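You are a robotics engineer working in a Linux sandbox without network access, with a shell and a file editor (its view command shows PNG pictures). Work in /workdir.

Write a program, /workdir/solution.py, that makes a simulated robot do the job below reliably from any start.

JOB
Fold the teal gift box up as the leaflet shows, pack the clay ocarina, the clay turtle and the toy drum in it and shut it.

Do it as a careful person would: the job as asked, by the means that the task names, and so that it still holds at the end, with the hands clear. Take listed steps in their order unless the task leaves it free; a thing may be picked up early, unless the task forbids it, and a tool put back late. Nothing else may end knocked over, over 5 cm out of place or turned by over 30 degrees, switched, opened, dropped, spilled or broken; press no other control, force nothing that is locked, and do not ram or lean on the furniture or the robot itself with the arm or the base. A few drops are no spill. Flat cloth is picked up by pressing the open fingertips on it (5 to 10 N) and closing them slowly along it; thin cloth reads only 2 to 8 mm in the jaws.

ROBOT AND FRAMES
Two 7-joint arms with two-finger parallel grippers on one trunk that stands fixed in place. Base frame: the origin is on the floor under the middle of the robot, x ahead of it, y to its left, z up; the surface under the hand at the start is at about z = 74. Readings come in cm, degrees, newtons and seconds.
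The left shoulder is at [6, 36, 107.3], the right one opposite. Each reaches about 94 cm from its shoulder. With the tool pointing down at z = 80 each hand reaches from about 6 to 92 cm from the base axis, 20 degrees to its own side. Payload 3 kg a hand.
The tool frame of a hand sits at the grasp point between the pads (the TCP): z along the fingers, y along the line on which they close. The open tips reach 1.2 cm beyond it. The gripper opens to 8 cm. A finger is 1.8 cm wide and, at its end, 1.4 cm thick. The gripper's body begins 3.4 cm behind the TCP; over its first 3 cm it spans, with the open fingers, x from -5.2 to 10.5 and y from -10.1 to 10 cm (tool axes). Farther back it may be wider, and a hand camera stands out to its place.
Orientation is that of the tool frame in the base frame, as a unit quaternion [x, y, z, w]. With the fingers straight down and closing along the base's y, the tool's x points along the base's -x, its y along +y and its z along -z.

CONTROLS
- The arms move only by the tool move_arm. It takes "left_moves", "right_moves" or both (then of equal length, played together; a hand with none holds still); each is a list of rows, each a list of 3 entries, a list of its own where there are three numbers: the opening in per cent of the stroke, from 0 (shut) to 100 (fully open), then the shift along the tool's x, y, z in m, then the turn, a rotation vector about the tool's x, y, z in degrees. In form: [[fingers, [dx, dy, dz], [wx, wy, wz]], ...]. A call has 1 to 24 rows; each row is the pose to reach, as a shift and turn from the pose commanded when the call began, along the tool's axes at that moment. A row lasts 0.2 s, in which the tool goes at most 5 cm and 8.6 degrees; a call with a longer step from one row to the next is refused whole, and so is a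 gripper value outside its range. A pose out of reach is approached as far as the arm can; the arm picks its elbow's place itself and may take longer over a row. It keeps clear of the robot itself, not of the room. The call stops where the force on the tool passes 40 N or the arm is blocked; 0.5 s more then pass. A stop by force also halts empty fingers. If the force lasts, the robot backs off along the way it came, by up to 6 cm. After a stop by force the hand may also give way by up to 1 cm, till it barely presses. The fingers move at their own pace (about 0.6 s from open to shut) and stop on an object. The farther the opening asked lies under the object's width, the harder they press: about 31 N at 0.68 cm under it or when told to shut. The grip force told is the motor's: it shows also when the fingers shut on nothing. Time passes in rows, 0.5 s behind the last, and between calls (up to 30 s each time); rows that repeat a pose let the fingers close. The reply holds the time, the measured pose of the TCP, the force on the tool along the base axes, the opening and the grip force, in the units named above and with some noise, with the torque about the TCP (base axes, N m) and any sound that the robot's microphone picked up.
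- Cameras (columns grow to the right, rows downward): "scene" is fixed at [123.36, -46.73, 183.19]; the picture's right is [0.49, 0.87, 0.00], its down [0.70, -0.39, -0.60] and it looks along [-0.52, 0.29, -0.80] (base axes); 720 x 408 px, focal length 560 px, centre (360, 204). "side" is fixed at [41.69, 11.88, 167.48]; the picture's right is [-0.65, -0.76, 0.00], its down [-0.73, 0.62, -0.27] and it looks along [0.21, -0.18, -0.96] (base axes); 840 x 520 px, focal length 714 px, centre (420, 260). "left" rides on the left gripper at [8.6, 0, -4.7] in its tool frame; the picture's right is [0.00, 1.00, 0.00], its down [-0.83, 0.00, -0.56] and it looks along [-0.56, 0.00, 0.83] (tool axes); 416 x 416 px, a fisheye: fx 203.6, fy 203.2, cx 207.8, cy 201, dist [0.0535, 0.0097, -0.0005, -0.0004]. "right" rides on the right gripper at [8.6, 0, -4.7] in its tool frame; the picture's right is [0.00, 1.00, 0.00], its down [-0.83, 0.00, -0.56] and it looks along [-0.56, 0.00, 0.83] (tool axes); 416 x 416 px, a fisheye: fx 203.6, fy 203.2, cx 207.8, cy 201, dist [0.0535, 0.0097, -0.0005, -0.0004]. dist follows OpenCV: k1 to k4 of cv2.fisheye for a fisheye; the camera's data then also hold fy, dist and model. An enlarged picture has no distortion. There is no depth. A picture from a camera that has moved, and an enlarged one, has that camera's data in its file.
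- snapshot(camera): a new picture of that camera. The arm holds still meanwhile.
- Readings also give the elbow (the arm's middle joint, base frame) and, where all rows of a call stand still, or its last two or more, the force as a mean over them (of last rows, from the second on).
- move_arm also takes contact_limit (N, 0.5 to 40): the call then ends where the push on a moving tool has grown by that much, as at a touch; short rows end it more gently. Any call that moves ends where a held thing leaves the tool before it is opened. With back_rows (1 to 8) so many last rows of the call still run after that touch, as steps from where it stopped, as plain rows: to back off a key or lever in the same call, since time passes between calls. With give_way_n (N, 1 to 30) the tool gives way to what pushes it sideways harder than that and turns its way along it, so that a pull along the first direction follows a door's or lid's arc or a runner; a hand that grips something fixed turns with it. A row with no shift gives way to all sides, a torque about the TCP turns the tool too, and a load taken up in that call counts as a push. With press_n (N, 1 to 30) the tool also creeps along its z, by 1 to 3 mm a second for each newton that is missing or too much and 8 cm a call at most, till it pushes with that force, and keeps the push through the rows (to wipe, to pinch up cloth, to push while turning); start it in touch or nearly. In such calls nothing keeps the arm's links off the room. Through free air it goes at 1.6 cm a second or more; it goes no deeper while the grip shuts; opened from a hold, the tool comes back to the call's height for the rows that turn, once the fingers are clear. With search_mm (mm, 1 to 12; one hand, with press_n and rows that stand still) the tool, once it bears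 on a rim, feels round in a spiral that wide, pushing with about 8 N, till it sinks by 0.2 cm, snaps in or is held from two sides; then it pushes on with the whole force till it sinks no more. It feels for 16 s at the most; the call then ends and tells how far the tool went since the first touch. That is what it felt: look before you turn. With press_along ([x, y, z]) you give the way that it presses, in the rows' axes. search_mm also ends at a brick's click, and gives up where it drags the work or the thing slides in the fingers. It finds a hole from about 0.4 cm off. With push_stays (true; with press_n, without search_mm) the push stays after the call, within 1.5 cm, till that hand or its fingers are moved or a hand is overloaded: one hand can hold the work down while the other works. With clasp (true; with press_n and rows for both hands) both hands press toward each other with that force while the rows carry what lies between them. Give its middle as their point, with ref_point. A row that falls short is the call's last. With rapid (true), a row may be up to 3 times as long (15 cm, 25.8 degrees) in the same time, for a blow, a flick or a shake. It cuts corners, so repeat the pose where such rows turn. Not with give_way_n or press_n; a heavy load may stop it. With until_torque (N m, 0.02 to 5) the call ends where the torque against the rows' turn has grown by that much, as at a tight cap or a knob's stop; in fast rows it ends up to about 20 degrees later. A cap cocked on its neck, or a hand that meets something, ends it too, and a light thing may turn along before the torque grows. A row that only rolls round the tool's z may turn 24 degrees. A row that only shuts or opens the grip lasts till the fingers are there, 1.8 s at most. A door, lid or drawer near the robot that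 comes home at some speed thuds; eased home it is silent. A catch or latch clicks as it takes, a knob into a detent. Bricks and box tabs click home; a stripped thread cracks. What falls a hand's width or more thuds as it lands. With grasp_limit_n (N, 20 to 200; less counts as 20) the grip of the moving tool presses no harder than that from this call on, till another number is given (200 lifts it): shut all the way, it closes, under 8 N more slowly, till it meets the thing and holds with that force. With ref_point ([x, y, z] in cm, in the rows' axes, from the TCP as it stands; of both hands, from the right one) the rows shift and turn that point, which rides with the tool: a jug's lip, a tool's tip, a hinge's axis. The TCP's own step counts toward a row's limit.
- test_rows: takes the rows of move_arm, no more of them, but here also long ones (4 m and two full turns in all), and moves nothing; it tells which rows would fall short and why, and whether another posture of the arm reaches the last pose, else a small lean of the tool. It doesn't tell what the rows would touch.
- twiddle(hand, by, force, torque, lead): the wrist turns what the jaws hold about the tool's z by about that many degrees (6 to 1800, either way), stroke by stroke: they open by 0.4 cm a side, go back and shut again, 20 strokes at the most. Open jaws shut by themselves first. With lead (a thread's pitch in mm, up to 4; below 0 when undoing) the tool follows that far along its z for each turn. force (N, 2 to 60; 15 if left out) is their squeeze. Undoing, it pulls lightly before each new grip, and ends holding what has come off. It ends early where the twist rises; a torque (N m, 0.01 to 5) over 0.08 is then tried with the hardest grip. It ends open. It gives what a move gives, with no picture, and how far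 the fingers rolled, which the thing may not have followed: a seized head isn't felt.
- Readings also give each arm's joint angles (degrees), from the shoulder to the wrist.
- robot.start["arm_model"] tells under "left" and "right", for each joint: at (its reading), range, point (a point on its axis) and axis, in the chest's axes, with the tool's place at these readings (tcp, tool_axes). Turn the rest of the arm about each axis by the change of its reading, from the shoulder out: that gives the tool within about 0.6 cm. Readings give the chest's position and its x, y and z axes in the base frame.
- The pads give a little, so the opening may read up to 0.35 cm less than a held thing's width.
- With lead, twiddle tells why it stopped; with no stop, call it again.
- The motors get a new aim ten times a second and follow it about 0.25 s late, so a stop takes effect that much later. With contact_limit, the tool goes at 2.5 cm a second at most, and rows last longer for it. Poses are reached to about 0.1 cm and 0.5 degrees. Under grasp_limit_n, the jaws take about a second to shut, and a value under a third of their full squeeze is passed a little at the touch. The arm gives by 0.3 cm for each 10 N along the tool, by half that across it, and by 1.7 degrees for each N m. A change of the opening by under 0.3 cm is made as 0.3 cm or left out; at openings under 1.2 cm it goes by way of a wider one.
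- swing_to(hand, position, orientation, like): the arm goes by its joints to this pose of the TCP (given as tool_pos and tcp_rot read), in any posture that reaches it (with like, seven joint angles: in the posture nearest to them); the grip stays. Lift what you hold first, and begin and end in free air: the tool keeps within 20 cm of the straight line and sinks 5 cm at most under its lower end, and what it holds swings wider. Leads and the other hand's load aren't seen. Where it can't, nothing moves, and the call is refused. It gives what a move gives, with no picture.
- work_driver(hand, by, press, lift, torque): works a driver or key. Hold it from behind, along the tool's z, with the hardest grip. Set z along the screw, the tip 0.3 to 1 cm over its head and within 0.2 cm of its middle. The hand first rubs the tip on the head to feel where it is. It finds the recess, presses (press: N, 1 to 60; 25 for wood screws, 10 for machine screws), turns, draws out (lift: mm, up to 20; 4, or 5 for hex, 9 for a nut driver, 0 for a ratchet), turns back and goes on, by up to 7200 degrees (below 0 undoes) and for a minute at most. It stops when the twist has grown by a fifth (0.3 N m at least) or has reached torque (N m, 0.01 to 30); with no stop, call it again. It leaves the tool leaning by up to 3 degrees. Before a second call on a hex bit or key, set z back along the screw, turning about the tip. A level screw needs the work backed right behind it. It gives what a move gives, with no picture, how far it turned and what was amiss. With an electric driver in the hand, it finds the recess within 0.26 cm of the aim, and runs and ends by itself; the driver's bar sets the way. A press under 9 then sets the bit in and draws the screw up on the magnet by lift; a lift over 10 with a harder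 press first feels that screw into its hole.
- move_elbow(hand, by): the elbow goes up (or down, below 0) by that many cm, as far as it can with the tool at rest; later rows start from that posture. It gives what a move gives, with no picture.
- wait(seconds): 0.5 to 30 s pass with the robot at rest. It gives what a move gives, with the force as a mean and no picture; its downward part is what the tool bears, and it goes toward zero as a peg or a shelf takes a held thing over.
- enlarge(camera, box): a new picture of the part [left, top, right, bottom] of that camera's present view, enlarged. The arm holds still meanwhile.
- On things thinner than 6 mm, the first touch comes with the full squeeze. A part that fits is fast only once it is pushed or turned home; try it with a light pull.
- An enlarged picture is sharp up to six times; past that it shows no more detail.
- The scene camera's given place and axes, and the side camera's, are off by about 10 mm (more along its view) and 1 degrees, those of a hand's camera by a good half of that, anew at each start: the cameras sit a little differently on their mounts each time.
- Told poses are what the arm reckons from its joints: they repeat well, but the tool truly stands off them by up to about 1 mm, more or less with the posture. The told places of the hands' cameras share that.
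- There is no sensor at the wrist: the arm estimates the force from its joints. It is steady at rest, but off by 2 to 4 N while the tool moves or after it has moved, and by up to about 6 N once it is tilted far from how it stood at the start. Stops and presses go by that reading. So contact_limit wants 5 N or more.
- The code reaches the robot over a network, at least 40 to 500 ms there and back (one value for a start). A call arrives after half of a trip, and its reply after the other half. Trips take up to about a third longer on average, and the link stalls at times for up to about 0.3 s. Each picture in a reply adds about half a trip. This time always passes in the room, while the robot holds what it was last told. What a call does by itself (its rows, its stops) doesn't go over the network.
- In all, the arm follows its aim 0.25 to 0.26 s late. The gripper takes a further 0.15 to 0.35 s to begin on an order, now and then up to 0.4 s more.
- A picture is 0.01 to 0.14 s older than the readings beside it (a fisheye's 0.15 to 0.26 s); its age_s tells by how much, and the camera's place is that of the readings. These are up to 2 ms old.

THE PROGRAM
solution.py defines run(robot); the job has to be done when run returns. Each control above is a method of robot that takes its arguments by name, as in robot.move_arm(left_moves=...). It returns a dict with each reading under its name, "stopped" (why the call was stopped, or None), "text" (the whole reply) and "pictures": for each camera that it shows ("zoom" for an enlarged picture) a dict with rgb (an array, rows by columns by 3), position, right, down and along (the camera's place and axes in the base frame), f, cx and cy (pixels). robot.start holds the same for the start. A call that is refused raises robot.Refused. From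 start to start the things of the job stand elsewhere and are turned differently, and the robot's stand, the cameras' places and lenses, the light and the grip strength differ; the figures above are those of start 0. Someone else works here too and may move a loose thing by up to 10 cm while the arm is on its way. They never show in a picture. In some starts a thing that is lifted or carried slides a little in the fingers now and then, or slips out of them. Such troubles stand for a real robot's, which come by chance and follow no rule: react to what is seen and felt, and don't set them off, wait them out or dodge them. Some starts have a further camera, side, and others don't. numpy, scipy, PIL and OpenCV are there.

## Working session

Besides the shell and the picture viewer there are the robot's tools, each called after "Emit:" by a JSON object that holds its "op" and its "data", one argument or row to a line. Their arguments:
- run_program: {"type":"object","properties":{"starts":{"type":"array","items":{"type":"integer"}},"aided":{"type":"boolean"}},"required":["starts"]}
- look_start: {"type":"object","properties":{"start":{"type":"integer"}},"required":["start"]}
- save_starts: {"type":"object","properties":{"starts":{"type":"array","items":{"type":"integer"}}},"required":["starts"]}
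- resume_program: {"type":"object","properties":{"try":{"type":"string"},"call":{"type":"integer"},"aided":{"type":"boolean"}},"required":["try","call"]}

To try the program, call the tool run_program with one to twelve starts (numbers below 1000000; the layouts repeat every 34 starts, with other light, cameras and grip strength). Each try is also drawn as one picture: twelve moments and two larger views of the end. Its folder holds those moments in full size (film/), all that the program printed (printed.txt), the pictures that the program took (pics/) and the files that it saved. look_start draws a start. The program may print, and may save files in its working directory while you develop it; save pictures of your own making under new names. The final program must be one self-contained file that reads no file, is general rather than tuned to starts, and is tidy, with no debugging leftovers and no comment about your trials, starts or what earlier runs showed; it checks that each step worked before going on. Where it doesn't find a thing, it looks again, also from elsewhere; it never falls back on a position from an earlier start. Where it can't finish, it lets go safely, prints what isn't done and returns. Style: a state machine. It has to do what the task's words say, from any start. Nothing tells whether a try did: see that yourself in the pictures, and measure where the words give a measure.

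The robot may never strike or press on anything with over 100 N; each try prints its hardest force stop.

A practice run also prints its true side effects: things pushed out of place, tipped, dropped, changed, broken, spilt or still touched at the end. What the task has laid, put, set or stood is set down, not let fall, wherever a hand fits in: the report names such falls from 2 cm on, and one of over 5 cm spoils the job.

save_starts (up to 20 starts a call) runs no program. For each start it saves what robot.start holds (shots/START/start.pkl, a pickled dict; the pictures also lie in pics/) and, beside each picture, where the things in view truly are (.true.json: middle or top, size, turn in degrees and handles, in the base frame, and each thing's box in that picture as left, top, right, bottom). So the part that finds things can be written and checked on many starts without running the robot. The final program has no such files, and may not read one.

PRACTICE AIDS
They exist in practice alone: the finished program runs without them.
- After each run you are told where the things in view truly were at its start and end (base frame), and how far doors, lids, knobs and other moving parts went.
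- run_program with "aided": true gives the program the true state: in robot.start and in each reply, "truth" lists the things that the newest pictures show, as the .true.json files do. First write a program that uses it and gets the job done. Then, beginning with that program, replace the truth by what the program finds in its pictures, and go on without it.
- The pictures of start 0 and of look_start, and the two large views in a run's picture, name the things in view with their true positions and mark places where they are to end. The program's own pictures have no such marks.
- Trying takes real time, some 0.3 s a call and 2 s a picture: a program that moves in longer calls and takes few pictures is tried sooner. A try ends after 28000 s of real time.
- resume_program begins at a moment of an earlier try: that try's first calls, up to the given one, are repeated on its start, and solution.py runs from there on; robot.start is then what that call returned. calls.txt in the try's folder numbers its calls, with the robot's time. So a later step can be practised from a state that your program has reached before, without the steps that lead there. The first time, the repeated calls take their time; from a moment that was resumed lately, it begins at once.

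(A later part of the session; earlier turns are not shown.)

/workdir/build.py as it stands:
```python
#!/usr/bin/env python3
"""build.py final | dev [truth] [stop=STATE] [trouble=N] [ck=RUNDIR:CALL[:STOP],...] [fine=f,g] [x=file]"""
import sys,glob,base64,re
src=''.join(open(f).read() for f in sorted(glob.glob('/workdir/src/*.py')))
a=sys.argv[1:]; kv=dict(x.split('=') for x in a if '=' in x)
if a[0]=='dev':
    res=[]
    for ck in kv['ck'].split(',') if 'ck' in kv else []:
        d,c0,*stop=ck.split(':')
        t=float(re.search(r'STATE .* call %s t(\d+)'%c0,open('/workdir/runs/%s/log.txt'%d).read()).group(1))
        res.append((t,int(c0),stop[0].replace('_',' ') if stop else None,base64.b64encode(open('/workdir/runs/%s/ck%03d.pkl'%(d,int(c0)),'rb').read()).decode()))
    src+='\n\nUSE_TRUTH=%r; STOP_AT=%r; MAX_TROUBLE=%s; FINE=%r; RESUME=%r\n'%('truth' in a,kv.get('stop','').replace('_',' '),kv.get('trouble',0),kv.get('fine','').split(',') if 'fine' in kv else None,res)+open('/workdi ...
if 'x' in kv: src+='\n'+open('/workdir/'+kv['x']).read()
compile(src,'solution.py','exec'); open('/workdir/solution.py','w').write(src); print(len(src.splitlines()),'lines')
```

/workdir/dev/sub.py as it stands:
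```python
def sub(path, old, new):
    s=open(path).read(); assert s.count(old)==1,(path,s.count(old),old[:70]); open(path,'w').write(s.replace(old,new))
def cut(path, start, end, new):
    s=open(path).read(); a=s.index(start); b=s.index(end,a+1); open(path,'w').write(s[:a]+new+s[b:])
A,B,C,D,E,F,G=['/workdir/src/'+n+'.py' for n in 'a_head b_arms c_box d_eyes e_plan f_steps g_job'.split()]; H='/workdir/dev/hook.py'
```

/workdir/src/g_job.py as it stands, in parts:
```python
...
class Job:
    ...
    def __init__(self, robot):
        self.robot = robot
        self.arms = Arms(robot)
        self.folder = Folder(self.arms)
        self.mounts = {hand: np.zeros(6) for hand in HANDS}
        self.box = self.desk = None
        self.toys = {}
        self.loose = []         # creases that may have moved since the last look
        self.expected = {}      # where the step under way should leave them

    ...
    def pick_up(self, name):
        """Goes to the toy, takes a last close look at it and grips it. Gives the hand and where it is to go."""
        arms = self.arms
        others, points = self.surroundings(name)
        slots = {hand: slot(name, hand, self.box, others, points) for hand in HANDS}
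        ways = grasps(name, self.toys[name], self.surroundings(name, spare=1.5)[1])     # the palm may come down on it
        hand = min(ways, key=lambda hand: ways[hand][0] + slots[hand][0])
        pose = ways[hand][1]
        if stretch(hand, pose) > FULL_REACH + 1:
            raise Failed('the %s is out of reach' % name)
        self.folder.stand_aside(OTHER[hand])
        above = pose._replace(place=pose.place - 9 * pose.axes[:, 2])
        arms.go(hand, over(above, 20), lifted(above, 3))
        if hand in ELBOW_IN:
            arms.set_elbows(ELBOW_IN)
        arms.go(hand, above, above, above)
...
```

```bash
cd /workdir && PYTHONPATH=dev python3 - <<'E'
from sub import *
sub(G,'''        self.toys = {}
        self.loose''','''        self.toys = {}
        self.reached = Counter()    # how often each hand has gone for each toy
        self.loose''')
sub(G,'''        self.loose = []         # creases''','''        self.loose = []             # creases''')
sub(G,'''        self.expected = {}      # where''','''        self.expected = {}          # where''')
sub(G,'''ways[hand][0] + slots[hand][0])
''','''ways[hand][0] + slots[hand][0] + self.reached[name, hand])
        self.reached[name, hand] += 1
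''')
E
for f in runs/{09,1}*/log.txt; do grep -a "passed its" $f | grep -av "^FULL\|^##" | sed "s/ q \[.*\] \[[^]]*\]//; s/\/send//; s/the force on the tool passed.*//" | sed "s|^|$(echo $f | cut -d/ -f2)|" | cut -c1-200; done | tail -30; for s in 272 279 280; do grep enlarge runs/133_start$s/calls.txt | awk '{printf "%s ",$1}'; echo; done
```

```text
104_start152  211 t464 free*  L(3.01 5.40 19.96|-2 -1 3|1.3) box 0.2 -0.9 t0 bw=82 f=31 stopped in row 1 (right hand): 
105_start158  311 t725 lay_in*  L(-3.06 1.56 6.62|0 1 3|3.9) box -6.2 9.3 t0 MOVED ocarina 0.3 -0.7 wt=95 iw=85 hardest press of base, trunk or arm so far: 32 N stopped in row 5 (left hand): 
113_start157  271 t579 touch*  R(-12.95 20.16 -0.03|-0 -2 1|1.0) box 0.3 0.6 t26  stopped in row 6 (right hand): 
113_start157<run_path>.Failed: stopped in row 6 (right hand): 
114_start157  272 t579 touch*  R(-13.22 20.18 -0.01|0 -1 1|1.0) box 0.2 0.7 t26  stopped in row 4 (right hand): 
116_start176  139 t312 grip*  L(-0.01 -12.10 2.51|-1 3 0|0.3) box -0.0 0.4 t0 wt=69 iw=15 stopped in row 3 (right hand): 
119_start218  240 t575 touch*  L(13.02 20.23 -0.01|-2 1 1|0.2) box -0.2 0.7 t26  stopped in row 6 (left hand): 
127_start268  51 t100 touch*  R(-3.83 -0.02 0.40|1 2 3|4.0)  stopped in row 4 (right hand): 
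4 5 7 8 12 13 21 22 45 46 69 70 87 88 105 106 125 126 139 140 150 151 182 183 208 209 227 228 261 262 291 292 297 309 310 314 328 329 333 345 346 357 358 370 385 386 
4 5 7 8 10 11 19 20 42 43 66 67 85 86 104 105 125 126 139 140 153 154 162 163 176 177 190 191 204 205 225 226 236 237 265 266 286 287 322 323 344 345 378 379 384 396 397 402 411 412 417 429 430 435 447 448 459 460 466 467 473 474 478 492 493 501 502 514 528 529 
4 5 7 8 11 12 20 21 43 44 70 71 88 89 106 107 126 127 140 141 170 171 183 184 192 193 211 212 240 241 261 262 292 293 326 327 332 345 346 350 365 366 371 383 384 393 394 406 419 420 
```

```bash
cd /workdir && for x in "113_start157 271" "119_start218 240" "127_start268 51"; do set -- $x; grep -a -B4 -A1 "^  $2 t" runs/$1/log.txt | grep -av "^FULL\|resync" | sed "s/\/send//; s/the force on the tool passed.*//" | cut -c1-230; echo; done; grep -a "^FULL" runs/119_start218/log.txt | head -1 | cut -c1-1200; grep -ah -A1 "touch/send  [LR](-\?13\.[0-9]* 20\." runs/1[12]*/log.txt | sed "s/ q \[.*\] \[[^]]*\]//; s/\/send//" | grep -v "^--" | head -24 | cut -c1-100
```

```text
  268 t574 touch  R(-13.65 20.24 0.31|-1 -1 1|0.0) box -0.0 0.7 t26  q [2.0, 35.3, 31.3, 135.7, -50.2, 15.0, -13.9] [5.7, 23.6, 15.7, 150.1, -42.2, 9.4, 62.9]
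  269 t576 touch*  R(-13.61 20.29 -0.01|-0 -1 2|0.0) box -0.0 0.7 t26  q [2.0, 35.3, 31.3, 135.7, -50.3, 15.0, -13.9] [6.6, 24.2, 14.8, 149.8, -42.8, 8.9, 63.5]
  270 t577 lift_edge  R(-13.53 20.16 -0.01|0 0 2|0.0) box -0.0 0.7 t26 
  271 t579 touch*  R(-12.95 20.16 -0.03|-0 -2 1|1.0) box 0.3 0.6 t26  q [1.9, 35.2, 31.5, 135.8, -50.0, 15.2, -14.1] [7.0, 24.4, 15.3, 149.2, -42.2, 9.5, 63.7] stopped in row 6 (right hand): 
## Trouble with wings: stopped in row 6 (right hand): 

  237 t569 touch  L(13.67 20.16 0.37|0 1 0|0.0) box 0.0 0.8 t27  q [15.5, 29.7, 20.8, 137.6, -35.9, 17.5, 67.8] [-12.6, 29.6, 29.6, 147.0, -56.8, 9.0, -19.6]
  238 t572 touch*  L(13.63 20.16 0.00|-2 1 0|0.0) box 0.0 0.8 t27  q [16.1, 30.3, 20.3, 137.3, -36.3, 17.1, 68.2] [-12.6, 29.6, 29.5, 147.0, -56.8, 9.0, -19.6]
  239 t573 lift_edge  L(13.49 20.18 0.00|-2 0 0|0.0) box 0.0 0.8 t27  q [16.2, 30.4, 20.3, 137.2, -36.3, 17.2, 68.3] [-12.6, 29.6, 29.6, 147.0, -56.8, 9.0, -19.6]
  240 t575 touch*  L(13.02 20.23 -0.01|-2 1 1|0.2) box -0.2 0.7 t26  q [16.7, 30.6, 20.4, 136.7, -36.1, 17.5, 68.6] [-12.6, 29.4, 29.6, 147.2, -56.7, 9.1, -19.6] stopped in row 6 (left hand): 
## Trouble with wings: stopped in row 6 (left hand): 

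STATE sides call 48 t92
  49 t96 fold_side  L(16.02 -0.06 12.08|-1 1 2|0.0) R(-3.85 0.03 11.93|-1 0 -0|4.0)  q [31.7, 24.0, 1.3, 117.4, -0.3, 38.6, 32.1] [18.0, 15.2, 2.5, 132.9, 17.8, 29.5, -84.1]
  50 t99 hold  R(-3.82 0.02 0.99|1 0 0|4.0)  q [31.7, 24.0, 1.3, 117.4, -0.4, 38.5, 32.1] [15.0, 31.2, 6.4, 129.7, 21.4, 16.7, -89.2]
  51 t100 touch*  R(-3.83 -0.02 0.40|1 2 3|4.0)  q [31.7, 24.0, 1.3, 117.4, -0.4, 38.5, 32.1] [14.9, 32.1, 6.5, 129.4, 21.5, 16.1, -89.3] stopped in row 4 (right hand): 
## Trouble with sides: stopped in row 4 (right hand): 

FULL "time_s: 575.2\nleft_tool_pos: [40.97, 3.46, 75.24]\nleft_tcp_rot: [0.005, 1.0, 0.0, 0.0]\nleft_contact_force: [-1.4, -1.5, 1.1]\nleft_torque: [0.22, -0.08, 0.01]\nleft_opening: 0.21\nleft_grasp_force: 0.2\nleft_joint angles: [16.7, 30.6, 20.4, 136.7, -36.1, 17.5, 68.6]\nleft_elbow: [27.01, 26.71, 130.6]\nright_tool_pos: [41.43, -14.37, 75.63]\nright_tcp_rot: [-0.702, 0.71, 0.041, 0.042]\nright_contact_force: [-1.4, -0.9, 4.8]\nright_torque: [0.06, 0.14, 0.12]\nright_opening: 4.0\nright_grasp_force: 0.2\nright_joint angles: [-12.6, 29.4, 29.6, 147.2, -56.7, 9.1, -19.6]\nright_elbow: [28.2, -36.79, 131.29]\nleft joints allow a turn about the tool's z of: [300.0, -120.0]\nchest position: [0.03, 0.03, 107.31]\nchest axes: [[1.0, 0.0, -0.0001], [0.0, 1.0, 0.0], [0.0001, 0.0, 1.0]]\nstops so far: 1, the hardest at 40 N\nstopped in row 6 (left hand): the force on the tool passed its limit at 40 N (the readings are from after the stop); the commanded pose is now the measured one"
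  258 t561 touch  L(13.64 20.23 0.33|-0 0 4|0.0) box -1.0 0.9 t30 
  259 t564 touch*  L(13.68 20.26 0.03|-2 0 4|0.0) box -1.0 0.9 t30 
  313 t674 touch  R(-13.62 20.23 0.34|-1 -1 1|0.0) box -0.4 0.1 t29 
  314 t676 touch*  R(-13.67 20.26 0.00|-2 -2 -0|0.0) box -0.4 0.1 t29 
  257 t544 touch  L(13.66 20.19 0.39|2 0 2|0.0) box -0.0 0.7 t27 
  258 t547 touch*  L(13.61 20.25 0.01|1 1 1|0.0) box -0.0 0.7 t27 
  289 t611 touch  R(-13.57 20.18 0.36|-0 -2 2|0.0) box 0.0 0.7 t26 
  290 t614 touch*  R(-13.62 20.17 -0.01|-0 -0 3|0.0) box 0.0 0.7 t26 
  235 t505 touch  L(13.61 20.14 0.27|2 0 1|0.0) box -0.0 0.7 t27 
  236 t507 touch*  L(13.59 20.17 0.02|1 1 2|0.0) box -0.0 0.7 t27 
  268 t574 touch  R(-13.65 20.24 0.31|-1 -1 1|0.0) box -0.0 0.7 t26 
  269 t576 touch*  R(-13.61 20.29 -0.01|-0 -1 2|0.0) box -0.0 0.7 t26 
  269 t575 touch  R(-13.63 20.17 0.24|-0 -0 2|0.0) box -0.0 0.7 t26 
  270 t577 touch*  R(-13.70 20.15 -0.01|1 -1 1|0.0) box -0.0 0.7 t26 
  293 t621 touch  R(-13.64 20.17 0.33|-1 -1 1|0.0) box 0.0 0.7 t26 
  294 t623 touch*  R(-13.64 20.22 -0.01|-1 -0 1|0.0) box 0.0 0.7 t26 
  258 t594 touch  L(13.57 20.16 0.32|-1 -0 -1|0.0) box -0.1 0.7 t27 
  259 t598 touch*  L(13.62 20.16 -0.01|-1 -1 -0|0.0) box -0.1 0.7 t27 
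  290 t659 touch  R(-13.52 20.15 0.44|-1 1 -1|0.0) box -0.0 0.7 t26 
  291 t662 touch  R(-13.59 20.19 -0.11|0 0 0|0.0) box -0.0 0.7 t26 
  292 t663 lift_edge  R(-13.47 20.14 0.14|-2 2 -0|0.0) box -0.0 0.7 t26 
  258 t536 touch  L(13.60 20.11 0.36|2 1 0|0.0) box -0.2 1.0 t27 
  259 t538 touch  L(13.64 20.13 -0.03|2 -0 4|0.0) box -0.2 1.0 t27 
  260 t539 lift_edge  L(13.59 20.16 -0.01|1 -0 2|0.0) box -0.2 1.0 t27 
```

```bash
cd /workdir && ./build.py final && cp solution.py dev/final_v6.py && awk 'length>125' solution.py | wc -l; diff dev/final_v5.py solution.py | grep -c '^[<>]'
```

```text
1727 lines
0
43
```

Emit:
{"op": "run_program", "data": {
  "starts": [284,285,286,287,288,289,290,291,292,293,294,295]
}}

```text
start 284: the program ran to its end; ended at 800 s after 377 calls; force stops 0; side effects: none; picture: runs/145_start284/film.png
truly, at the start (base frame, cm): teal gift box middle [67.3, -9.9, 74.1], turned 112.0 degrees; clay ocarina middle [76.1, 12.0, 75.1], turned -167.0 degrees; teal gift box inside top [67.1, -9.9, 74.3], turned 112.0 degrees; clay turtle middle [38.9, 10.4, 75.1], turned -169.0 degrees; toy drum middle [55.1, 8.5, 75.1], turned 104.0 degrees; leaflet middle [53.4, 29.8, 87.3], turned -1.0 degrees; teal gift box lid middle [49.7, -16.8, 74.1], turned to 0.0 degrees (shut 90.0, open 0.0); teal gift box back wall middle [58.2, -13.4, 74.1], turned to -0.0 degrees (shut 90.0, open 0.0); teal gift box left lid wing middle [52.7, -25.4, 74.1], turned to 0.0 degrees (shut 90.0, open 0.0); teal gift box right lid wing middle [46.0, -8.5, 74.1], turned to 0.0 degrees (shut 90.0, open 0.0); teal gift box lid flap middle [41.6, -20.0, 74.1], turned to 0.0 degrees (shut 90.0, open 0.0); teal gift box left back ear middle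 [62.0, -22.9, 74.1], turned to 0.0 degrees (shut 90.0, open 0.0); teal gift box right back ear middle [54.5, -3.9, 74.1], turned to 0.0 degrees (shut 90.0, open 0.0); teal gift box left side middle [71.0, -19.4, 74.1], turned to -0.0 degrees (shut 90.0, open 0.0); teal gift box right side middle [63.5, -0.4, 74.1], turned to -0.0 degrees (shut 90.0, open 0.0); teal gift box right front ear middle [72.6, 3.2, 74.1], turned to -0.0 degrees (shut 90.0, open 0.0)
truly, at the end (base frame, cm): teal gift box middle [58.0, -5.5, 74.1], turned 89.0 degrees; clay ocarina middle [56.4, -8.6, 75.4], turned 94.0 degrees; teal gift box inside top [57.8, -5.5, 74.3], turned 89.0 degrees; clay turtle middle [56.7, -1.9, 75.4], turned 66.0 degrees; toy drum middle [61.5, -5.8, 75.4], turned -173.0 degrees; teal gift box left lid wing middle [57.4, -12.6, 77.1], turned to 91.0 degrees (shut 90.0, open 0.0); teal gift box right lid wing middle [57.6, 1.7, 77.1], turned to 91.5 degrees (shut 90.0, open 0.0); teal gift box left side middle [57.9, -13.1, 76.7], turned to 90.6 degrees (shut 90.0, open 0.0); teal gift box right side middle [58.1, 2.2, 76.7], turned to 89.6 degrees (shut 90.0, open 0.0); teal gift box lid middle [57.3, -5.5, 79.0], turned to 94.4 degrees (shut 90.0, open 0.0); leaflet middle [53.4, 29.8, 87.3], turned -1.0 degrees; teal gift box right back ear middle [51.2, -0.6, 76.7], turned to 89.6 degrees (shut 90.0, open 0.0); teal gift box wall top middle [64.8, -5.6, 79.3], turned to 82.4 degrees (shut 90.0, open 0.0); teal gift box left back ear middle [51.1, -10.2, 76.7], turned to 89.5 degrees (shut 90.0, open 0.0); teal gift box left front ear middle [64.8, -10.3, 76.7], turned to 89.6 degrees (shut 90.0, open 0.0); teal gift box right front ear middle [64.9,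 -0.8, 76.7], turned to 89.6 degrees (shut 90.0, open 0.0)
truly, parts that move: teal gift box lid turns from 90 (shut) to 0 (open) degrees: 0 at the start, -0.7 to 94.4 on the way, 94.4 at the end; teal gift box back wall turns from 90 (shut) to 0 (open) degrees: -0 at the start, -0.7 to 90.5 on the way, 87.7 at the end; teal gift box left lid wing turns from 90 (shut) to 0 (open) degrees: 0 at the start, 0 to 171.1 on the way, 91 at the end; teal gift box right lid wing turns from 90 (shut) to 0 (open) degrees: 0 at the start, 0 to 172 on the way, 91.5 at the end; teal gift box lid flap turns from 90 (shut) to 0 (open) degrees: 0 at the start, 0 to 110 on the way, 85.3 at the end; teal gift box left back ear turns from 90 (shut) to 0 (open) degrees: 0 at the start, -46 to 166 on the way, 89.5 at the end; teal gift box right back ear turns from 90 (shut) to 0 (open) degrees: 0 at the start, -43.3 to 164.4 on the way, 89.6 at the end; teal gift box left side turns from 90 (shut) to 0 (open) degrees: -0 at the start, -0 to 152.2 on the way, 90.6 at the end
The box is folded, packed and shut.

start 285: the program ran to its end; ended at 1219 s after 511 calls; force stops 1, the hardest at 46 N; side effects: none; picture: runs/145_start285/film.png
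truly, at the start (base frame, cm): teal gift box middle [59.4, -13.5, 74.1], turned 119.0 degrees; clay ocarina middle [81.0, 2.2, 75.1], turned -158.0 degrees; teal gift box inside top [59.2, -13.5, 74.3], turned 119.0 degrees; clay turtle middle [57.2, 5.9, 75.1], turned -14.0 degrees; toy drum middle [41.5, 2.3, 75.1], turned -47.0 degrees; leaflet middle [54.8, 28.2, 87.3], turned -3.0 degrees; teal gift box left back ear middle [55.8, -27.1, 74.1], turned to 0.0 degrees (shut 90.0, open 0.0); teal gift box left side middle [64.3, -22.4, 74.1], turned to -0.0 degrees (shut 90.0, open 0.0); teal gift box left lid wing middle [46.9, -30.7, 74.1], turned to 0.0 degrees (shut 90.0, open 0.0); teal gift box back wall middle [50.9, -18.2, 74.1], turned to -0.0 degrees (shut 90.0, open 0.0); teal gift box right front ear middle [63.0, 0.2, 74.1], turned to -0.0 degrees (shut 90.0, open 0.0); teal gift box right side middle [54.5, -4.5, 74.1], turned to -0.0 degrees (shut 90.0, open 0.0); teal gift box lid middle [42.8, -22.6, 74.1], turned to -0.0 degrees (shut 90.0, open 0.0); teal gift box left front ear middle [72.8, -17.7, 74.1], turned to -0.0 degrees (shut 90.0, open 0.0); teal gift box right back ear middle [46.0, -9.2, 74.1], turned to 0.0 degrees (shut 90.0, open 0.0); teal gift box front wall middle [67.9, -8.8, 74.1], turned to -0.0 degrees (shut 90.0, open 0.0)
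truly, at the end (base frame, cm): teal gift box middle [56.9, -7.5, 74.1], turned 90.0 degrees; clay ocarina middle [55.1, -11.6, 75.4], turned -62.0 degrees; teal gift box inside top [56.8, -7.5, 74.3], turned 90.0 degrees; clay turtle middle [55.7, -4.7, 75.4], turned -70.0 degrees; toy drum middle [59.9, -7.8, 75.4], turned -55.0 degrees; teal gift box right lid wing middle [56.5, -0.3, 77.2], turned to 91.5 degrees (shut 90.0, open 0.0); teal gift box left lid wing middle [56.5, -14.6, 77.2], turned to 92.9 degrees (shut 90.0, open 0.0); teal gift box right side middle [56.9, 0.2, 76.7], turned to 89.5 degrees (shut 90.0, open 0.0); teal gift box left side middle [56.9, -15.1, 76.7], turned to 90.1 degrees (shut 90.0, open 0.0); teal gift box lid middle [56.2, -7.5, 79.1], turned to 93.8 degrees (shut 90.0, open 0.0); teal gift box right back ear middle [50.1, -2.7, 76.7], turned to 89.7 degrees (shut 90.0, open 0.0); leaflet middle [54.8, 28.2, 87.3], turned -3.0 degrees; teal gift box wall top middle [63.8, -7.5, 79.3], turned to 81.6 degrees (shut 90.0, open 0.0); teal gift box left back ear middle [50.1, -12.3, 76.7], turned to 89.5 degrees (shut 90.0, open 0.0); teal gift box left front ear middle [63.8, -12.2, 76.7], turned to 89.6 degrees (shut 90.0, open 0.0); teal gift box right front ear middle [63.8, -2.8, 76.7], turned to 89.6 degrees (shut 90.0, open 0.0)
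truly, parts that move: teal gift box left back ear turns from 90 (shut) to 0 (open) degrees: 0 at the start, -48.2 to 165.5 on the way, 89.5 at the end; teal gift box left side turns from 90 (shut) to 0 (open) degrees: -0 at the start, -0 to 152.7 on the way, 90.1 at the end; teal gift box left lid wing turns from 90 (shut) to 0 (open) degrees: 0 at the start, 0 to 172 on the way, 92.9 at the end; teal gift box back wall turns from 90 (shut) to 0 (open) degrees: -0 at the start, -0.5 to 90.5 on the way, 86.6 at the end; teal gift box right front ear turns from 90 (shut) to 0 (open) degrees: -0 at the start, -40.6 to 161.6 on the way, 89.6 at the end; teal gift box right side turns from 90 (shut) to 0 (open) degrees: -0 at the start, -0 to 150.6 on the way, 89.5 at the end; teal gift box lid turns from 90 (shut) to 0 (open) degrees: -0 at the start, -0.9 to 93.8 on the way, 93.8 at the end; teal gift box left front ear turns from 90 (shut) to 0 (open) degrees: -0 at the start, -48.2 to 161.5 on the way, 89.6 at the end
Trouble with pack: the clay ocarina has slipped out
Trouble with pack: stopped in row 2 (right hand): the force on the tool passed its limit at 46 N (the readings are from after the stop); the commanded pose is now the measured one
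Trouble with pack: the fingers met something beside the clay ocarina
Trouble with pack: the fingers met something beside the clay ocarina
Trouble with pack: the clay turtle was held by its ends only, and has been drawn clear for a better grip
Trouble with pack: the fingers met something beside the clay ocarina
Trouble with pack: the fingers met something beside the clay ocarina
Trouble with pack: the fingers met something beside the clay ocarina
Trouble with pack: the fingers met something beside the clay ocarina
Trouble with pack: the fingers met something beside the clay ocarina
The box is folded, packed and shut.

start 286: the program ran to its end; ended at 810 s after 383 calls; force stops 0; side effects: none; picture: runs/145_start286/film.png
truly, at the start (base frame, cm): teal gift box middle [65.2, -20.1, 74.1], turned 82.0 degrees; clay ocarina middle [85.2, -8.9, 75.1], turned 157.0 degrees; teal gift box inside top [65.1, -20.1, 74.3], turned 82.0 degrees; clay turtle middle [74.4, 0.4, 75.1], turned -6.0 degrees; toy drum middle [56.7, 1.0, 75.1], turned -29.0 degrees; leaflet middle [68.0, 18.8, 87.3], turned -3.0 degrees; teal gift box left back ear middle [54.2, -28.8, 74.1], turned to 0.0 degrees (shut 90.0, open 0.0); teal gift box left lid wing middle [44.9, -26.4, 74.1], turned to 0.0 degrees (shut 90.0, open 0.0); teal gift box back wall middle [55.6, -18.7, 74.1], turned to -0.0 degrees (shut 90.0, open 0.0); teal gift box lid middle [46.5, -17.4, 74.1], turned to 0.0 degrees (shut 90.0, open 0.0); teal gift box left side middle [63.8, -30.2, 74.1], turned to -0.0 degrees (shut 90.0, open 0.0); teal gift box lid flap middle [37.9, -16.1, 74.1], turned to 0.0 degrees (shut 90.0, open 0.0); teal gift box right back ear middle [57.1, -8.6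, 74.1], turned to 0.0 degrees (shut 90.0, open 0.0); teal gift box right lid wing middle [47.5, -8.3, 74.1], turned to 0.0 degrees (shut 90.0, open 0.0); teal gift box right side middle [66.7, -10.0, 74.1], turned to -0.0 degrees (shut 90.0, open 0.0); teal gift box left front ear middle [73.4, -31.6, 74.1], turned to -0.0 degrees (shut 90.0, open 0.0)
truly, at the end (base frame, cm): teal gift box middle [57.2, -6.2, 74.1], turned 90.0 degrees; clay ocarina middle [55.8, -9.3, 75.4], turned -86.0 degrees; teal gift box inside top [57.0, -6.2, 74.3], turned 90.0 degrees; clay turtle middle [55.7, -2.8, 75.4], turned 83.0 degrees; toy drum middle [60.0, -5.3, 75.4], turned -110.0 degrees; leaflet middle [68.0, 18.8, 87.3], turned -3.0 degrees; teal gift box right lid wing middle [56.7, 1.0, 77.0], turned to 90.6 degrees (shut 90.0, open 0.0); teal gift box left lid wing middle [56.7, -13.4, 77.0], turned to 91.7 degrees (shut 90.0, open 0.0); teal gift box right side middle [57.2, 1.4, 76.7], turned to 89.7 degrees (shut 90.0, open 0.0); teal gift box left side middle [57.2, -13.9, 76.7], turned to 90.5 degrees (shut 90.0, open 0.0); teal gift box lid middle [56.5, -6.2, 79.0], turned to 94.7 degrees (shut 90.0, open 0.0); teal gift box wall top middle [64.0, -6.2, 79.3], turned to 84.3 degrees (shut 90.0, open 0.0); teal gift box left back ear middle [50.3, -11.0, 76.7], turned to 89.5 degrees (shut 90.0, open 0.0); teal gift box right back ear middle [50.3, -1.4, 76.7], turned to 89.6 degrees (shut 90.0, open 0.0); teal gift box right front ear middle [64.0, -1.5, 76.7], turned to 89.6 degrees (shut 90.0, open 0.0); teal gift box left front ear middle [64.0, -10.9, 76.7], turned to 89.6 degrees (shut 90.0, open 0.0)
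truly, parts that move: teal gift box left back ear turns from 90 (shut) to 0 (open) degrees: 0 at the start, -46.1 to 163.9 on the way, 89.5 at the end; teal gift box left lid wing turns from 90 (shut) to 0 (open) degrees: 0 at the start, 0 to 172 on the way, 91.7 at the end; teal gift box back wall turns from 90 (shut) to 0 (open) degrees: -0 at the start, -0.1 to 90.5 on the way, 86.6 at the end; teal gift box lid turns from 90 (shut) to 0 (open) degrees: 0 at the start, -0.6 to 94.7 on the way, 94.7 at the end; teal gift box left side turns from 90 (shut) to 0 (open) degrees: -0 at the start, -0 to 152.3 on the way, 90.5 at the end; teal gift box lid flap turns from 90 (shut) to 0 (open) degrees: 0 at the start, 0 to 99 on the way, 85.1 at the end; teal gift box right back ear turns from 90 (shut) to 0 (open) degrees: 0 at the start, -37.1 to 159.7 on the way, 89.6 at the end; teal gift box right lid wing turns from 90 (shut) to 0 (open) degrees: 0 at the start, 0 to 171.1 on the way, 90.6 at the end
The box is folded, packed and shut.

start 287: the program ran to its end; ended at 927 s after 386 calls; force stops 0; side effects: none; picture: runs/145_start287/film.png
truly, at the start (base frame, cm): teal gift box middle [53.0, -5.7, 74.1], turned -92.0 degrees; clay ocarina middle [66.3, 11.3, 75.1], turned 101.0 degrees; teal gift box inside top [53.1, -5.7, 74.3], turned -92.0 degrees; clay turtle middle [57.2, 10.2, 75.1], turned 64.0 degrees; toy drum middle [46.3, 12.6, 75.1], turned 154.0 degrees; leaflet middle [55.0, 27.4, 87.3], turned 2.0 degrees; teal gift box right side middle [52.6, -15.9, 74.1], turned to -0.0 degrees (shut 90.0, open 0.0); teal gift box right back ear middle [62.3, -16.3, 74.1], turned to 0.0 degrees (shut 90.0, open 0.0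); teal gift box right front ear middle [42.9, -15.6, 74.1], turned to -0.0 degrees (shut 90.0, open 0.0); teal gift box back wall middle [62.7, -6.1, 74.1], turned to -0.0 degrees (shut 90.0, open 0.0); teal gift box front wall middle [43.3, -5.4, 74.1], turned to -0.0 degrees (shut 90.0, open 0.0); teal gift box wall top middle [40.4, -5.3, 74.1], turned to -0.0 degrees (shut 90.0, open 0.0); teal gift box right lid wing middle [71.9, -15.6, 74.1], turned to 0.0 degrees (shut 90.0, open 0.0); teal gift box inner wall middle [37.5, -5.2, 74.1], turned to 0.0 degrees (shut 90.0, open 0.0); teal gift box lid middle [71.9, -6.4, 74.1], turned to 0.0 degrees (shut 90.0, open 0.0); teal gift box left side middle [53.4, 4.5, 74.1], turned to -0.0 degrees (shut 90.0, open 0.0)
truly, at the end (base frame, cm): teal gift box middle [56.4, -7.4, 74.1], turned 89.0 degrees; clay ocarina middle [54.9, -3.7, 75.4], turned 87.0 degrees; teal gift box inside top [56.2, -7.4, 74.3], turned 89.0 degrees; clay turtle middle [54.8, -9.5, 75.4], turned 84.0 degrees; toy drum middle [59.8, -6.7, 75.4], turned 68.0 degrees; teal gift box left lid wing middle [55.9, -14.5, 77.2], turned to 91.3 degrees (shut 90.0, open 0.0); teal gift box right lid wing middle [56.0, -0.3, 77.2], turned to 92.7 degrees (shut 90.0, open 0.0); teal gift box left side middle [56.3, -15.0, 76.7], turned to 91.5 degrees (shut 90.0, open 0.0); teal gift box right side middle [56.4, 0.3, 76.7], turned to 90.1 degrees (shut 90.0, open 0.0); leaflet middle [55.0, 27.4, 87.3], turned 2.0 degrees; teal gift box lid middle [55.7, -7.4, 79.1], turned to 93.8 degrees (shut 90.0, open 0.0); teal gift box right back ear middle [49.6, -2.5, 76.7], turned to 89.5 degrees (shut 90.0, open 0.0); teal gift box wall top middle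 [63.2, -7.4, 79.3], turned to 85.4 degrees (shut 90.0, open 0.0); teal gift box left back ear middle [49.5, -12.0, 76.6], turned to 89.5 degrees (shut 90.0, open 0.0); teal gift box left front ear middle [63.2, -12.1, 76.6], turned to 89.6 degrees (shut 90.0, open 0.0); teal gift box right front ear middle [63.3, -2.7, 76.7], turned to 89.6 degrees (shut 90.0, open 0.0)
truly, parts that move: teal gift box right side turns from 90 (shut) to 0 (open) degrees: -0 at the start, -9.3 to 153.2 on the way, 90.1 at the end; teal gift box right back ear turns from 90 (shut) to 0 (open) degrees: 0 at the start, -50.2 to 166.3 on the way, 89.5 at the end; teal gift box right front ear turns from 90 (shut) to 0 (open) degrees: -0 at the start, -50.2 to 161.5 on the way, 89.6 at the end; teal gift box back wall turns from 90 (shut) to 0 (open) degrees: -0 at the start, -0.3 to 90.5 on the way, 86.5 at the end; teal gift box front wall turns from 90 (shut) to 0 (open) degrees: -0 at the start, -0 to 90.5 on the way, 89.5 at the end; teal gift box wall top turns from 90 (shut) to 0 (open) degrees: -0 at the start, -0 to 98.4 on the way, 85.4 at the end; teal gift box right lid wing turns from 90 (shut) to 0 (open) degrees: 0 at the start, 0 to 171.5 on the way, 92.7 at the end; teal gift box inner wall turns from 90 (shut) to 0 (open) degrees: 0 at the start, -2.2 to 109.9 on the way, 93.7 at the end
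The box is folded, packed and shut.

start 288: the program ran to its end; ended at 908 s after 397 calls; force stops 1, the hardest at 40 N; side effects: none; picture: runs/145_start288/film.png
truly, at the start (base frame, cm): teal gift box middle [50.6, -23.1, 74.1], turned 113.0 degrees; clay ocarina middle [37.1, -7.8, 75.1], turned -92.0 degrees; teal gift box inside top [50.4, -23.1, 74.3], turned 113.0 degrees; clay turtle middle [64.5, 0.2, 75.1], turned -125.0 degrees; toy drum middle [72.4, -2.3, 75.1], turned -1.0 degrees; leaflet middle [50.8, 18.4, 87.3], turned -6.0 degrees; teal gift box right front ear middle [55.6, -9.9, 74.1], turned to -0.0 degrees (shut 90.0, open 0.0); teal gift box right side middle [46.6, -13.6, 74.1], turned to -0.0 degrees (shut 90.0, open 0.0); teal gift box left back ear middle [45.6, -36.2, 74.1], turned to 0.0 degrees (shut 90.0, open 0.0); teal gift box left lid wing middle [36.4, -39.0, 74.1], turned to 0.0 degrees (shut 90.0, open 0.0); teal gift box back wall middle [41.6, -26.9, 74.1], turned to -0.0 degrees (shut 90.0, open 0.0); teal gift box lid middle [33.1, -30.4, 74.1], turned to -0.0 degrees (shut 90.0, open 0.0); teal gift box left side middle [54.6, -32.5, 74.1], turned to -0.0 degrees (shut 90.0, open 0.0); teal gift box lid flap middle [25.1, -33.8, 74.1], turned to 0.0 degrees (shut 90.0, open 0.0); teal gift box right lid wing middle [29.3, -22.2, 74.1], turned to 0.0 degrees (shut 90.0, open 0.0); teal gift box right back ear middle [37.7, -17.4, 74.1], turned to 0.0 degrees (shut 90.0, open 0.0)
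truly, at the end (base frame, cm): teal gift box middle [57.1, -7.5, 74.1], turned 89.0 degrees; clay ocarina middle [53.5, -5.3, 75.4], turned -19.0 degrees; teal gift box inside top [56.9, -7.5, 74.3], turned 89.0 degrees; clay turtle middle [58.9, -6.5, 75.4], turned 174.0 degrees; toy drum middle [58.1, -11.6, 75.4], turned -47.0 degrees; leaflet middle [50.8, 18.4, 87.3], turned -6.0 degrees; teal gift box right lid wing middle [56.7, -0.3, 77.0], turned to 91.0 degrees (shut 90.0, open 0.0); teal gift box left lid wing middle [56.4, -14.6, 77.0], turned to 93.0 degrees (shut 90.0, open 0.0); teal gift box right side middle [57.2, 0.2, 76.7], turned to 89.7 degrees (shut 90.0, open 0.0); teal gift box left side middle [56.9, -15.1, 76.7], turned to 91.5 degrees (shut 90.0, open 0.0); teal gift box lid middle [56.4, -7.5, 78.9], turned to 95.1 degrees (shut 90.0, open 0.0); teal gift box right back ear middle [50.3, -2.6, 76.7], turned to 89.7 degrees (shut 90.0, open 0.0); teal gift box wall top middle [63.9, -7.6, 79.3], turned to 82.5 degrees (shut 90.0, open 0.0); teal gift box left back ear middle [50.1, -12.1, 76.6], turned to 89.5 degrees (shut 90.0, open 0.0); teal gift box right front ear middle [64.0, -2.9, 76.7], turned to 89.6 degrees (shut 90.0, open 0.0); teal gift box left front ear middle [63.8, -12.2, 76.6], turned to 89.6 degrees (shut 90.0, open 0.0)
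truly, parts that move: teal gift box right front ear turns from 90 (shut) to 0 (open) degrees: -0 at the start, -39 to 160.2 on the way, 89.6 at the end; teal gift box right side turns from 90 (shut) to 0 (open) degrees: -0 at the start, -0 to 150.1 on the way, 89.7 at the end; teal gift box left back ear turns from 90 (shut) to 0 (open) degrees: 0 at the start, -44.4 to 165.7 on the way, 89.5 at the end; teal gift box left lid wing turns from 90 (shut) to 0 (open) degrees: 0 at the start, 0 to 172 on the way, 93 at the end; teal gift box back wall turns from 90 (shut) to 0 (open) degrees: -0 at the start, -0.4 to 90.5 on the way, 86.6 at the end; teal gift box lid turns from 90 (shut) to 0 (open) degrees: -0 at the start, -0.8 to 95.1 on the way, 95.1 at the end; teal gift box left side turns from 90 (shut) to 0 (open) degrees: -0 at the start, -0 to 151.7 on the way, 91.5 at the end; teal gift box lid flap turns from 90 (shut) to 0 (open) degrees: 0 at the start, 0 to 112.4 on the way, 84.6 at the end
Trouble with wings: stopped in row 1 (right hand): the force on the tool passed its limit at 40 N (the readings are from after the stop); the commanded pose is now the measured one
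The box is folded, packed and shut.

start 289: the program ran to its end; ended at 832 s after 405 calls; force stops 0; side effects: none; picture: runs/145_start289/film.png
truly, at the start (base frame, cm): teal gift box middle [65.0, -11.4, 74.1], turned 76.0 degrees; clay ocarina middle [85.0, 2.6, 75.1], turned -18.0 degrees; teal gift box inside top [64.8, -11.4, 74.3], turned 76.0 degrees; clay turtle middle [64.7, 12.5, 75.1], turned -13.0 degrees; toy drum middle [81.8, 11.9, 75.1], turned -37.0 degrees; leaflet middle [62.7, 32.7, 87.3], turned 5.0 degrees; teal gift box left side middle [62.6, -21.3, 74.1], turned to -0.0 degrees (shut 90.0, open 0.0); teal gift box left back ear middle [53.2, -19.0, 74.1], turned to 0.0 degrees (shut 90.0, open 0.0); teal gift box left front ear middle [72.1, -23.6, 74.1], turned to -0.0 degrees (shut 90.0, open 0.0); teal gift box right back ear middle [58.0, 0.8, 74.1], turned to 0.0 degrees (shut 90.0, open 0.0); teal gift box right lid wing middle [48.4, 2.0, 74.1], turned to 0.0 degrees (shut 90.0, open 0.0); teal gift box right side middle [67.4, -1.5, 74.1], turned to -0.0 degrees (shut 90.0, open 0.0); teal gift box left lid wing middle [44.1, -15.8, 74.1], turned to 0.0 degrees (shut 90.0, open 0.0); teal gift box back wall middle [55.5, -9.1, 74.1], turned to -0.0 degrees (shut 90.0, open 0.0); teal gift box front wall middle [74.4, -13.7, 74.1], turned to -0.0 degrees (shut 90.0, open 0.0); teal gift box wall top middle [77.2, -14.3, 74.1], turned to -0.0 degrees (shut 90.0, open 0.0)
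truly, at the end (base frame, cm): teal gift box middle [59.9, -0.5, 74.1], turned 90.0 degrees; clay ocarina middle [58.5, -3.5, 75.4], turned 91.0 degrees; teal gift box inside top [59.7, -0.5, 74.3], turned 90.0 degrees; clay turtle middle [58.8, 2.0, 75.4], turned -66.0 degrees; toy drum middle [62.8, -0.7, 75.4], turned 167.0 degrees; teal gift box right lid wing middle [59.4, 6.7, 77.0], turned to 90.8 degrees (shut 90.0, open 0.0); teal gift box right side middle [59.9, 7.1, 76.7], turned to 90.8 degrees (shut 90.0, open 0.0); teal gift box left lid wing middle [59.3, -7.7, 77.0], turned to 90.8 degrees (shut 90.0, open 0.0); leaflet middle [62.7, 32.7, 87.3], turned 5.0 degrees; teal gift box left side middle [59.8, -8.1, 76.7], turned to 91.4 degrees (shut 90.0, open 0.0); teal gift box lid middle [59.2, -0.5, 78.9], turned to 95.1 degrees (shut 90.0, open 0.0); teal gift box right back ear middle [53.0, 4.3, 76.7], turned to 89.5 degrees (shut 90.0, open 0.0); teal gift box wall top middle [66.7, -0.5, 79.3], turned to 86.8 degrees (shut 90.0, open 0.0); teal gift box right front ear middle [66.7, 4.2, 76.7], turned to 89.6 degrees (shut 90.0, open 0.0); teal gift box left back ear middle [53.0, -5.2, 76.6], turned to 89.5 degrees (shut 90.0, open 0.0); teal gift box left front ear middle [66.7, -5.2, 76.6], turned to 89.6 degrees (shut 90.0, open 0.0)
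truly, parts that move: teal gift box left side turns from 90 (shut) to 0 (open) degrees: -0 at the start, -0 to 152.3 on the way, 91.4 at the end; teal gift box left back ear turns from 90 (shut) to 0 (open) degrees: 0 at the start, -46.5 to 167.2 on the way, 89.5 at the end; teal gift box left front ear turns from 90 (shut) to 0 (open) degrees: -0 at the start, -46.6 to 164.4 on the way, 89.6 at the end; teal gift box right back ear turns from 90 (shut) to 0 (open) degrees: 0 at the start, -47.2 to 166.1 on the way, 89.5 at the end; teal gift box right lid wing turns from 90 (shut) to 0 (open) degrees: 0 at the start, 0 to 171.5 on the way, 90.8 at the end; teal gift box right side turns from 90 (shut) to 0 (open) degrees: -0 at the start, -0 to 152.4 on the way, 90.8 at the end; teal gift box left lid wing turns from 90 (shut) to 0 (open) degrees: 0 at the start, 0 to 171.6 on the way, 90.8 at the end; teal gift box back wall turns from 90 (shut) to 0 (open) degrees: -0 at the start, -1.1 to 90.5 on the way, 86.6 at the end
The box is folded, packed and shut.

start 290: the program ran to its end; ended at 913 s after 379 calls; force stops 0; side effects: none; picture: runs/145_start290/film.png
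truly, at the start (base frame, cm): teal gift box middle [63.7, -0.5, 74.1], turned 85.0 degrees; clay ocarina middle [70.7, 16.2, 75.1], turned -9.0 degrees; teal gift box inside top [63.5, -0.4, 74.3], turned 85.0 degrees; clay turtle middle [79.4, 15.3, 75.1], turned 151.0 degrees; toy drum middle [49.4, 17.5, 75.1], turned 8.0 degrees; leaflet middle [50.4, 34.3, 87.3], turned 4.0 degrees; teal gift box left side middle [62.7, -10.6, 74.1], turned to -0.0 degrees (shut 90.0, open 0.0); teal gift box left back ear middle [53.1, -9.7, 74.1], turned to 0.0 degrees (shut 90.0, open 0.0); teal gift box right lid wing middle [45.4, 10.4, 74.1], turned to 0.0 degrees (shut 90.0, open 0.0); teal gift box left front ear middle [72.4, -11.5, 74.1], turned to -0.0 degrees (shut 90.0, open 0.0); teal gift box back wall middle [54.0, 0.5, 74.1], turned to -0.0 degrees (shut 90.0, open 0.0); teal gift box left lid wing middle [43.7, -7.7, 74.1], turned to 0.0 degrees (shut 90.0, open 0.0); teal gift box front wall middle [73.4, -1.4, 74.1], turned to -0.0 degrees (shut 90.0, open 0.0); teal gift box right back ear middle [55.0, 10.6, 74.1], turned to 0.0 degrees (shut 90.0, open 0.0); teal gift box lid middle [44.8, 1.3, 74.1], turned to 0.0 degrees (shut 90.0, open 0.0); teal gift box wall top middle [76.3, -1.6, 74.1], turned to -0.0 degrees (shut 90.0, open 0.0)
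truly, at the end (base frame, cm): teal gift box middle [61.4, 0.7, 74.1], turned 89.0 degrees; clay ocarina middle [60.0, -2.2, 75.4], turned -91.0 degrees; teal gift box inside top [61.3, 0.7, 74.3], turned 89.0 degrees; clay turtle middle [60.2, 3.5, 75.4], turned -85.0 degrees; toy drum middle [64.3, 0.9, 75.4], turned 100.0 degrees; teal gift box right lid wing middle [61.1, 7.8, 77.1], turned to 91.8 degrees (shut 90.0, open 0.0); teal gift box left lid wing middle [60.8, -6.4, 77.1], turned to 92.3 degrees (shut 90.0, open 0.0); teal gift box right side middle [61.6, 8.3, 76.7], turned to 89.6 degrees (shut 90.0, open 0.0); teal gift box left side middle [61.3, -6.9, 76.7], turned to 91.3 degrees (shut 90.0, open 0.0); teal gift box lid middle [60.7, 0.7, 79.0], turned to 94.5 degrees (shut 90.0, open 0.0); teal gift box right back ear middle [54.7, 5.6, 76.7], turned to 89.7 degrees (shut 90.0, open 0.0); teal gift box wall top middle [68.3, 0.5, 79.3], turned to 86.1 degrees (shut 90.0, open 0.0); teal gift box left back ear middle [54.5, -3.9, 76.6], turned to 89.5 degrees (shut 90.0, open 0.0); teal gift box right front ear middle [68.4, 5.2, 76.7], turned to 89.6 degrees (shut 90.0, open 0.0); teal gift box left front ear middle [68.2, -4.2, 76.6], turned to 89.6 degrees (shut 90.0, open 0.0); leaflet middle [50.4, 34.3, 87.3], turned 4.0 degrees
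truly, parts that move: teal gift box left side turns from 90 (shut) to 0 (open) degrees: -0 at the start, -0 to 152.5 on the way, 91.3 at the end; teal gift box left back ear turns from 90 (shut) to 0 (open) degrees: 0 at the start, -47.4 to 166.8 on the way, 89.5 at the end; teal gift box right lid wing turns from 90 (shut) to 0 (open) degrees: 0 at the start, 0 to 171.2 on the way, 91.8 at the end; teal gift box left front ear turns from 90 (shut) to 0 (open) degrees: -0 at the start, -47.4 to 161.3 on the way, 89.6 at the end; teal gift box back wall turns from 90 (shut) to 0 (open) degrees: -0 at the start, -0.8 to 90.5 on the way, 86.6 at the end; teal gift box left lid wing turns from 90 (shut) to 0 (open) degrees: 0 at the start, 0 to 171.2 on the way, 92.3 at the end; teal gift box front wall turns from 90 (shut) to 0 (open) degrees: -0 at the start, -0 to 90.4 on the way, 89.5 at the end; teal gift box right back ear turns from 90 (shut) to 0 (open) degrees: 0 at the start, -46 to 164.1 on the way, 89.7 at the end
Trouble with pack: the clay turtle was missed
The box is folded, packed and shut.

start 291: the program ran to its end; ended at 925 s after 401 calls; force stops 0; side effects: none; picture: runs/145_start291/film.png
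truly, at the start (base frame, cm): teal gift box middle [60.6, -15.6, 74.1], turned 65.0 degrees; clay ocarina middle [74.8, 1.7, 75.1], turned 136.0 degrees; teal gift box inside top [60.5, -15.6, 74.3], turned 65.0 degrees; clay turtle middle [56.4, 7.9, 75.1], turned 87.0 degrees; toy drum middle [48.9, 7.9, 75.1], turned -38.0 degrees; leaflet middle [58.5, 22.9, 87.3], turned 0.0 degrees; teal gift box left front ear middle [65.1, -29.0, 74.1], turned to -0.0 degrees (shut 90.0, open 0.0); teal gift box left side middle [56.3, -24.9, 74.1], turned to -0.0 degrees (shut 90.0, open 0.0); teal gift box right lid wing middle [47.1, 0.8, 74.1], turned to 0.0 degrees (shut 90.0, open 0.0); teal gift box left back ear middle [47.5, -20.8, 74.1], turned to 0.0 degrees (shut 90.0, open 0.0); teal gift box front wall middle [69.4, -19.8, 74.1], turned to -0.0 degrees (shut 90.0, open 0.0); teal gift box wall top middle [72.0, -21.0, 74.1], turned to -0.0 degrees (shut 90.0, open 0.0); teal gift box inner wall middle [74.6, -22.2, 74.1], turned to -0.0 degrees (shut 90.0, open 0.0); teal gift box right back ear middle [56.2, -2.3, 74.1], turned to 0.0 degrees (shut 90.0, open 0.0); teal gift box back wall middle [51.8, -11.5, 74.1], turned to -0.0 degrees (shut 90.0, open 0.0); teal gift box lid middle [43.5, -7.6, 74.1], turned to 0.0 degrees (shut 90.0, open 0.0)
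truly, at the end (base frame, cm): teal gift box middle [57.8, -6.4, 74.1], turned 88.0 degrees; clay ocarina middle [56.4, -9.6, 75.4], turned 117.0 degrees; teal gift box inside top [57.6, -6.4, 74.3], turned 88.0 degrees; clay turtle middle [56.0, -3.6, 75.4], turned -122.0 degrees; toy drum middle [60.4, -7.3, 75.4], turned -128.0 degrees; leaflet middle [58.5, 22.9, 87.3], turned 0.0 degrees; teal gift box right lid wing middle [57.6, 0.7, 77.1], turned to 91.4 degrees (shut 90.0, open 0.0); teal gift box left lid wing middle [57.1, -13.5, 77.1], turned to 92.6 degrees (shut 90.0, open 0.0); teal gift box right side middle [58.1, 1.2, 76.7], turned to 89.7 degrees (shut 90.0, open 0.0); teal gift box left side middle [57.5, -14.0, 76.7], turned to 91.0 degrees (shut 90.0, open 0.0); teal gift box lid middle [57.1, -6.4, 79.0], turned to 94.5 degrees (shut 90.0, open 0.0); teal gift box right back ear middle [51.1, -1.4, 76.7], turned to 89.5 degrees (shut 90.0, open 0.0); teal gift box wall top middle [64.6, -6.7, 79.3], turned to 85.4 degrees (shut 90.0, open 0.0); teal gift box left back ear middle [50.8, -11.0, 76.7], turned to 89.5 degrees (shut 90.0, open 0.0); teal gift box right front ear middle [64.8, -2.0, 76.7], turned to 89.6 degrees (shut 90.0, open 0.0); teal gift box left front ear middle [64.5, -11.4, 76.7], turned to 89.6 degrees (shut 90.0, open 0.0)
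truly, parts that move: teal gift box left front ear turns from 90 (shut) to 0 (open) degrees: -0 at the start, -51.2 to 163.4 on the way, 89.6 at the end; teal gift box left side turns from 90 (shut) to 0 (open) degrees: -0 at the start, -0 to 153.5 on the way, 91 at the end; teal gift box right lid wing turns from 90 (shut) to 0 (open) degrees: 0 at the start, 0 to 170.6 on the way, 91.4 at the end; teal gift box left back ear turns from 90 (shut) to 0 (open) degrees: 0 at the start, -51.2 to 165.1 on the way, 89.5 at the end; teal gift box front wall turns from 90 (shut) to 0 (open) degrees: -0 at the start, -0 to 90.2 on the way, 89.5 at the end; teal gift box wall top turns from 90 (shut) to 0 (open) degrees: -0 at the start, -0 to 97.8 on the way, 85.4 at the end; teal gift box inner wall turns from 90 (shut) to 0 (open) degrees: -0 at the start, -2.9 to 109.9 on the way, 93.7 at the end; teal gift box right back ear turns from 90 (shut) to 0 (open) degrees: 0 at the start, -44 to 161 on the way, 89.5 at the end
Trouble with pack: the clay ocarina was missed
Trouble with pack: the left hand fell short of its pose
While letting go: the left hand fell short of its pose
While letting go: the left hand fell short of its pose
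The box is folded, packed and shut.

start 292: the program ran to its end; ended at 808 s after 379 calls; force stops 0; side effects: none; picture: runs/145_start292/film.png
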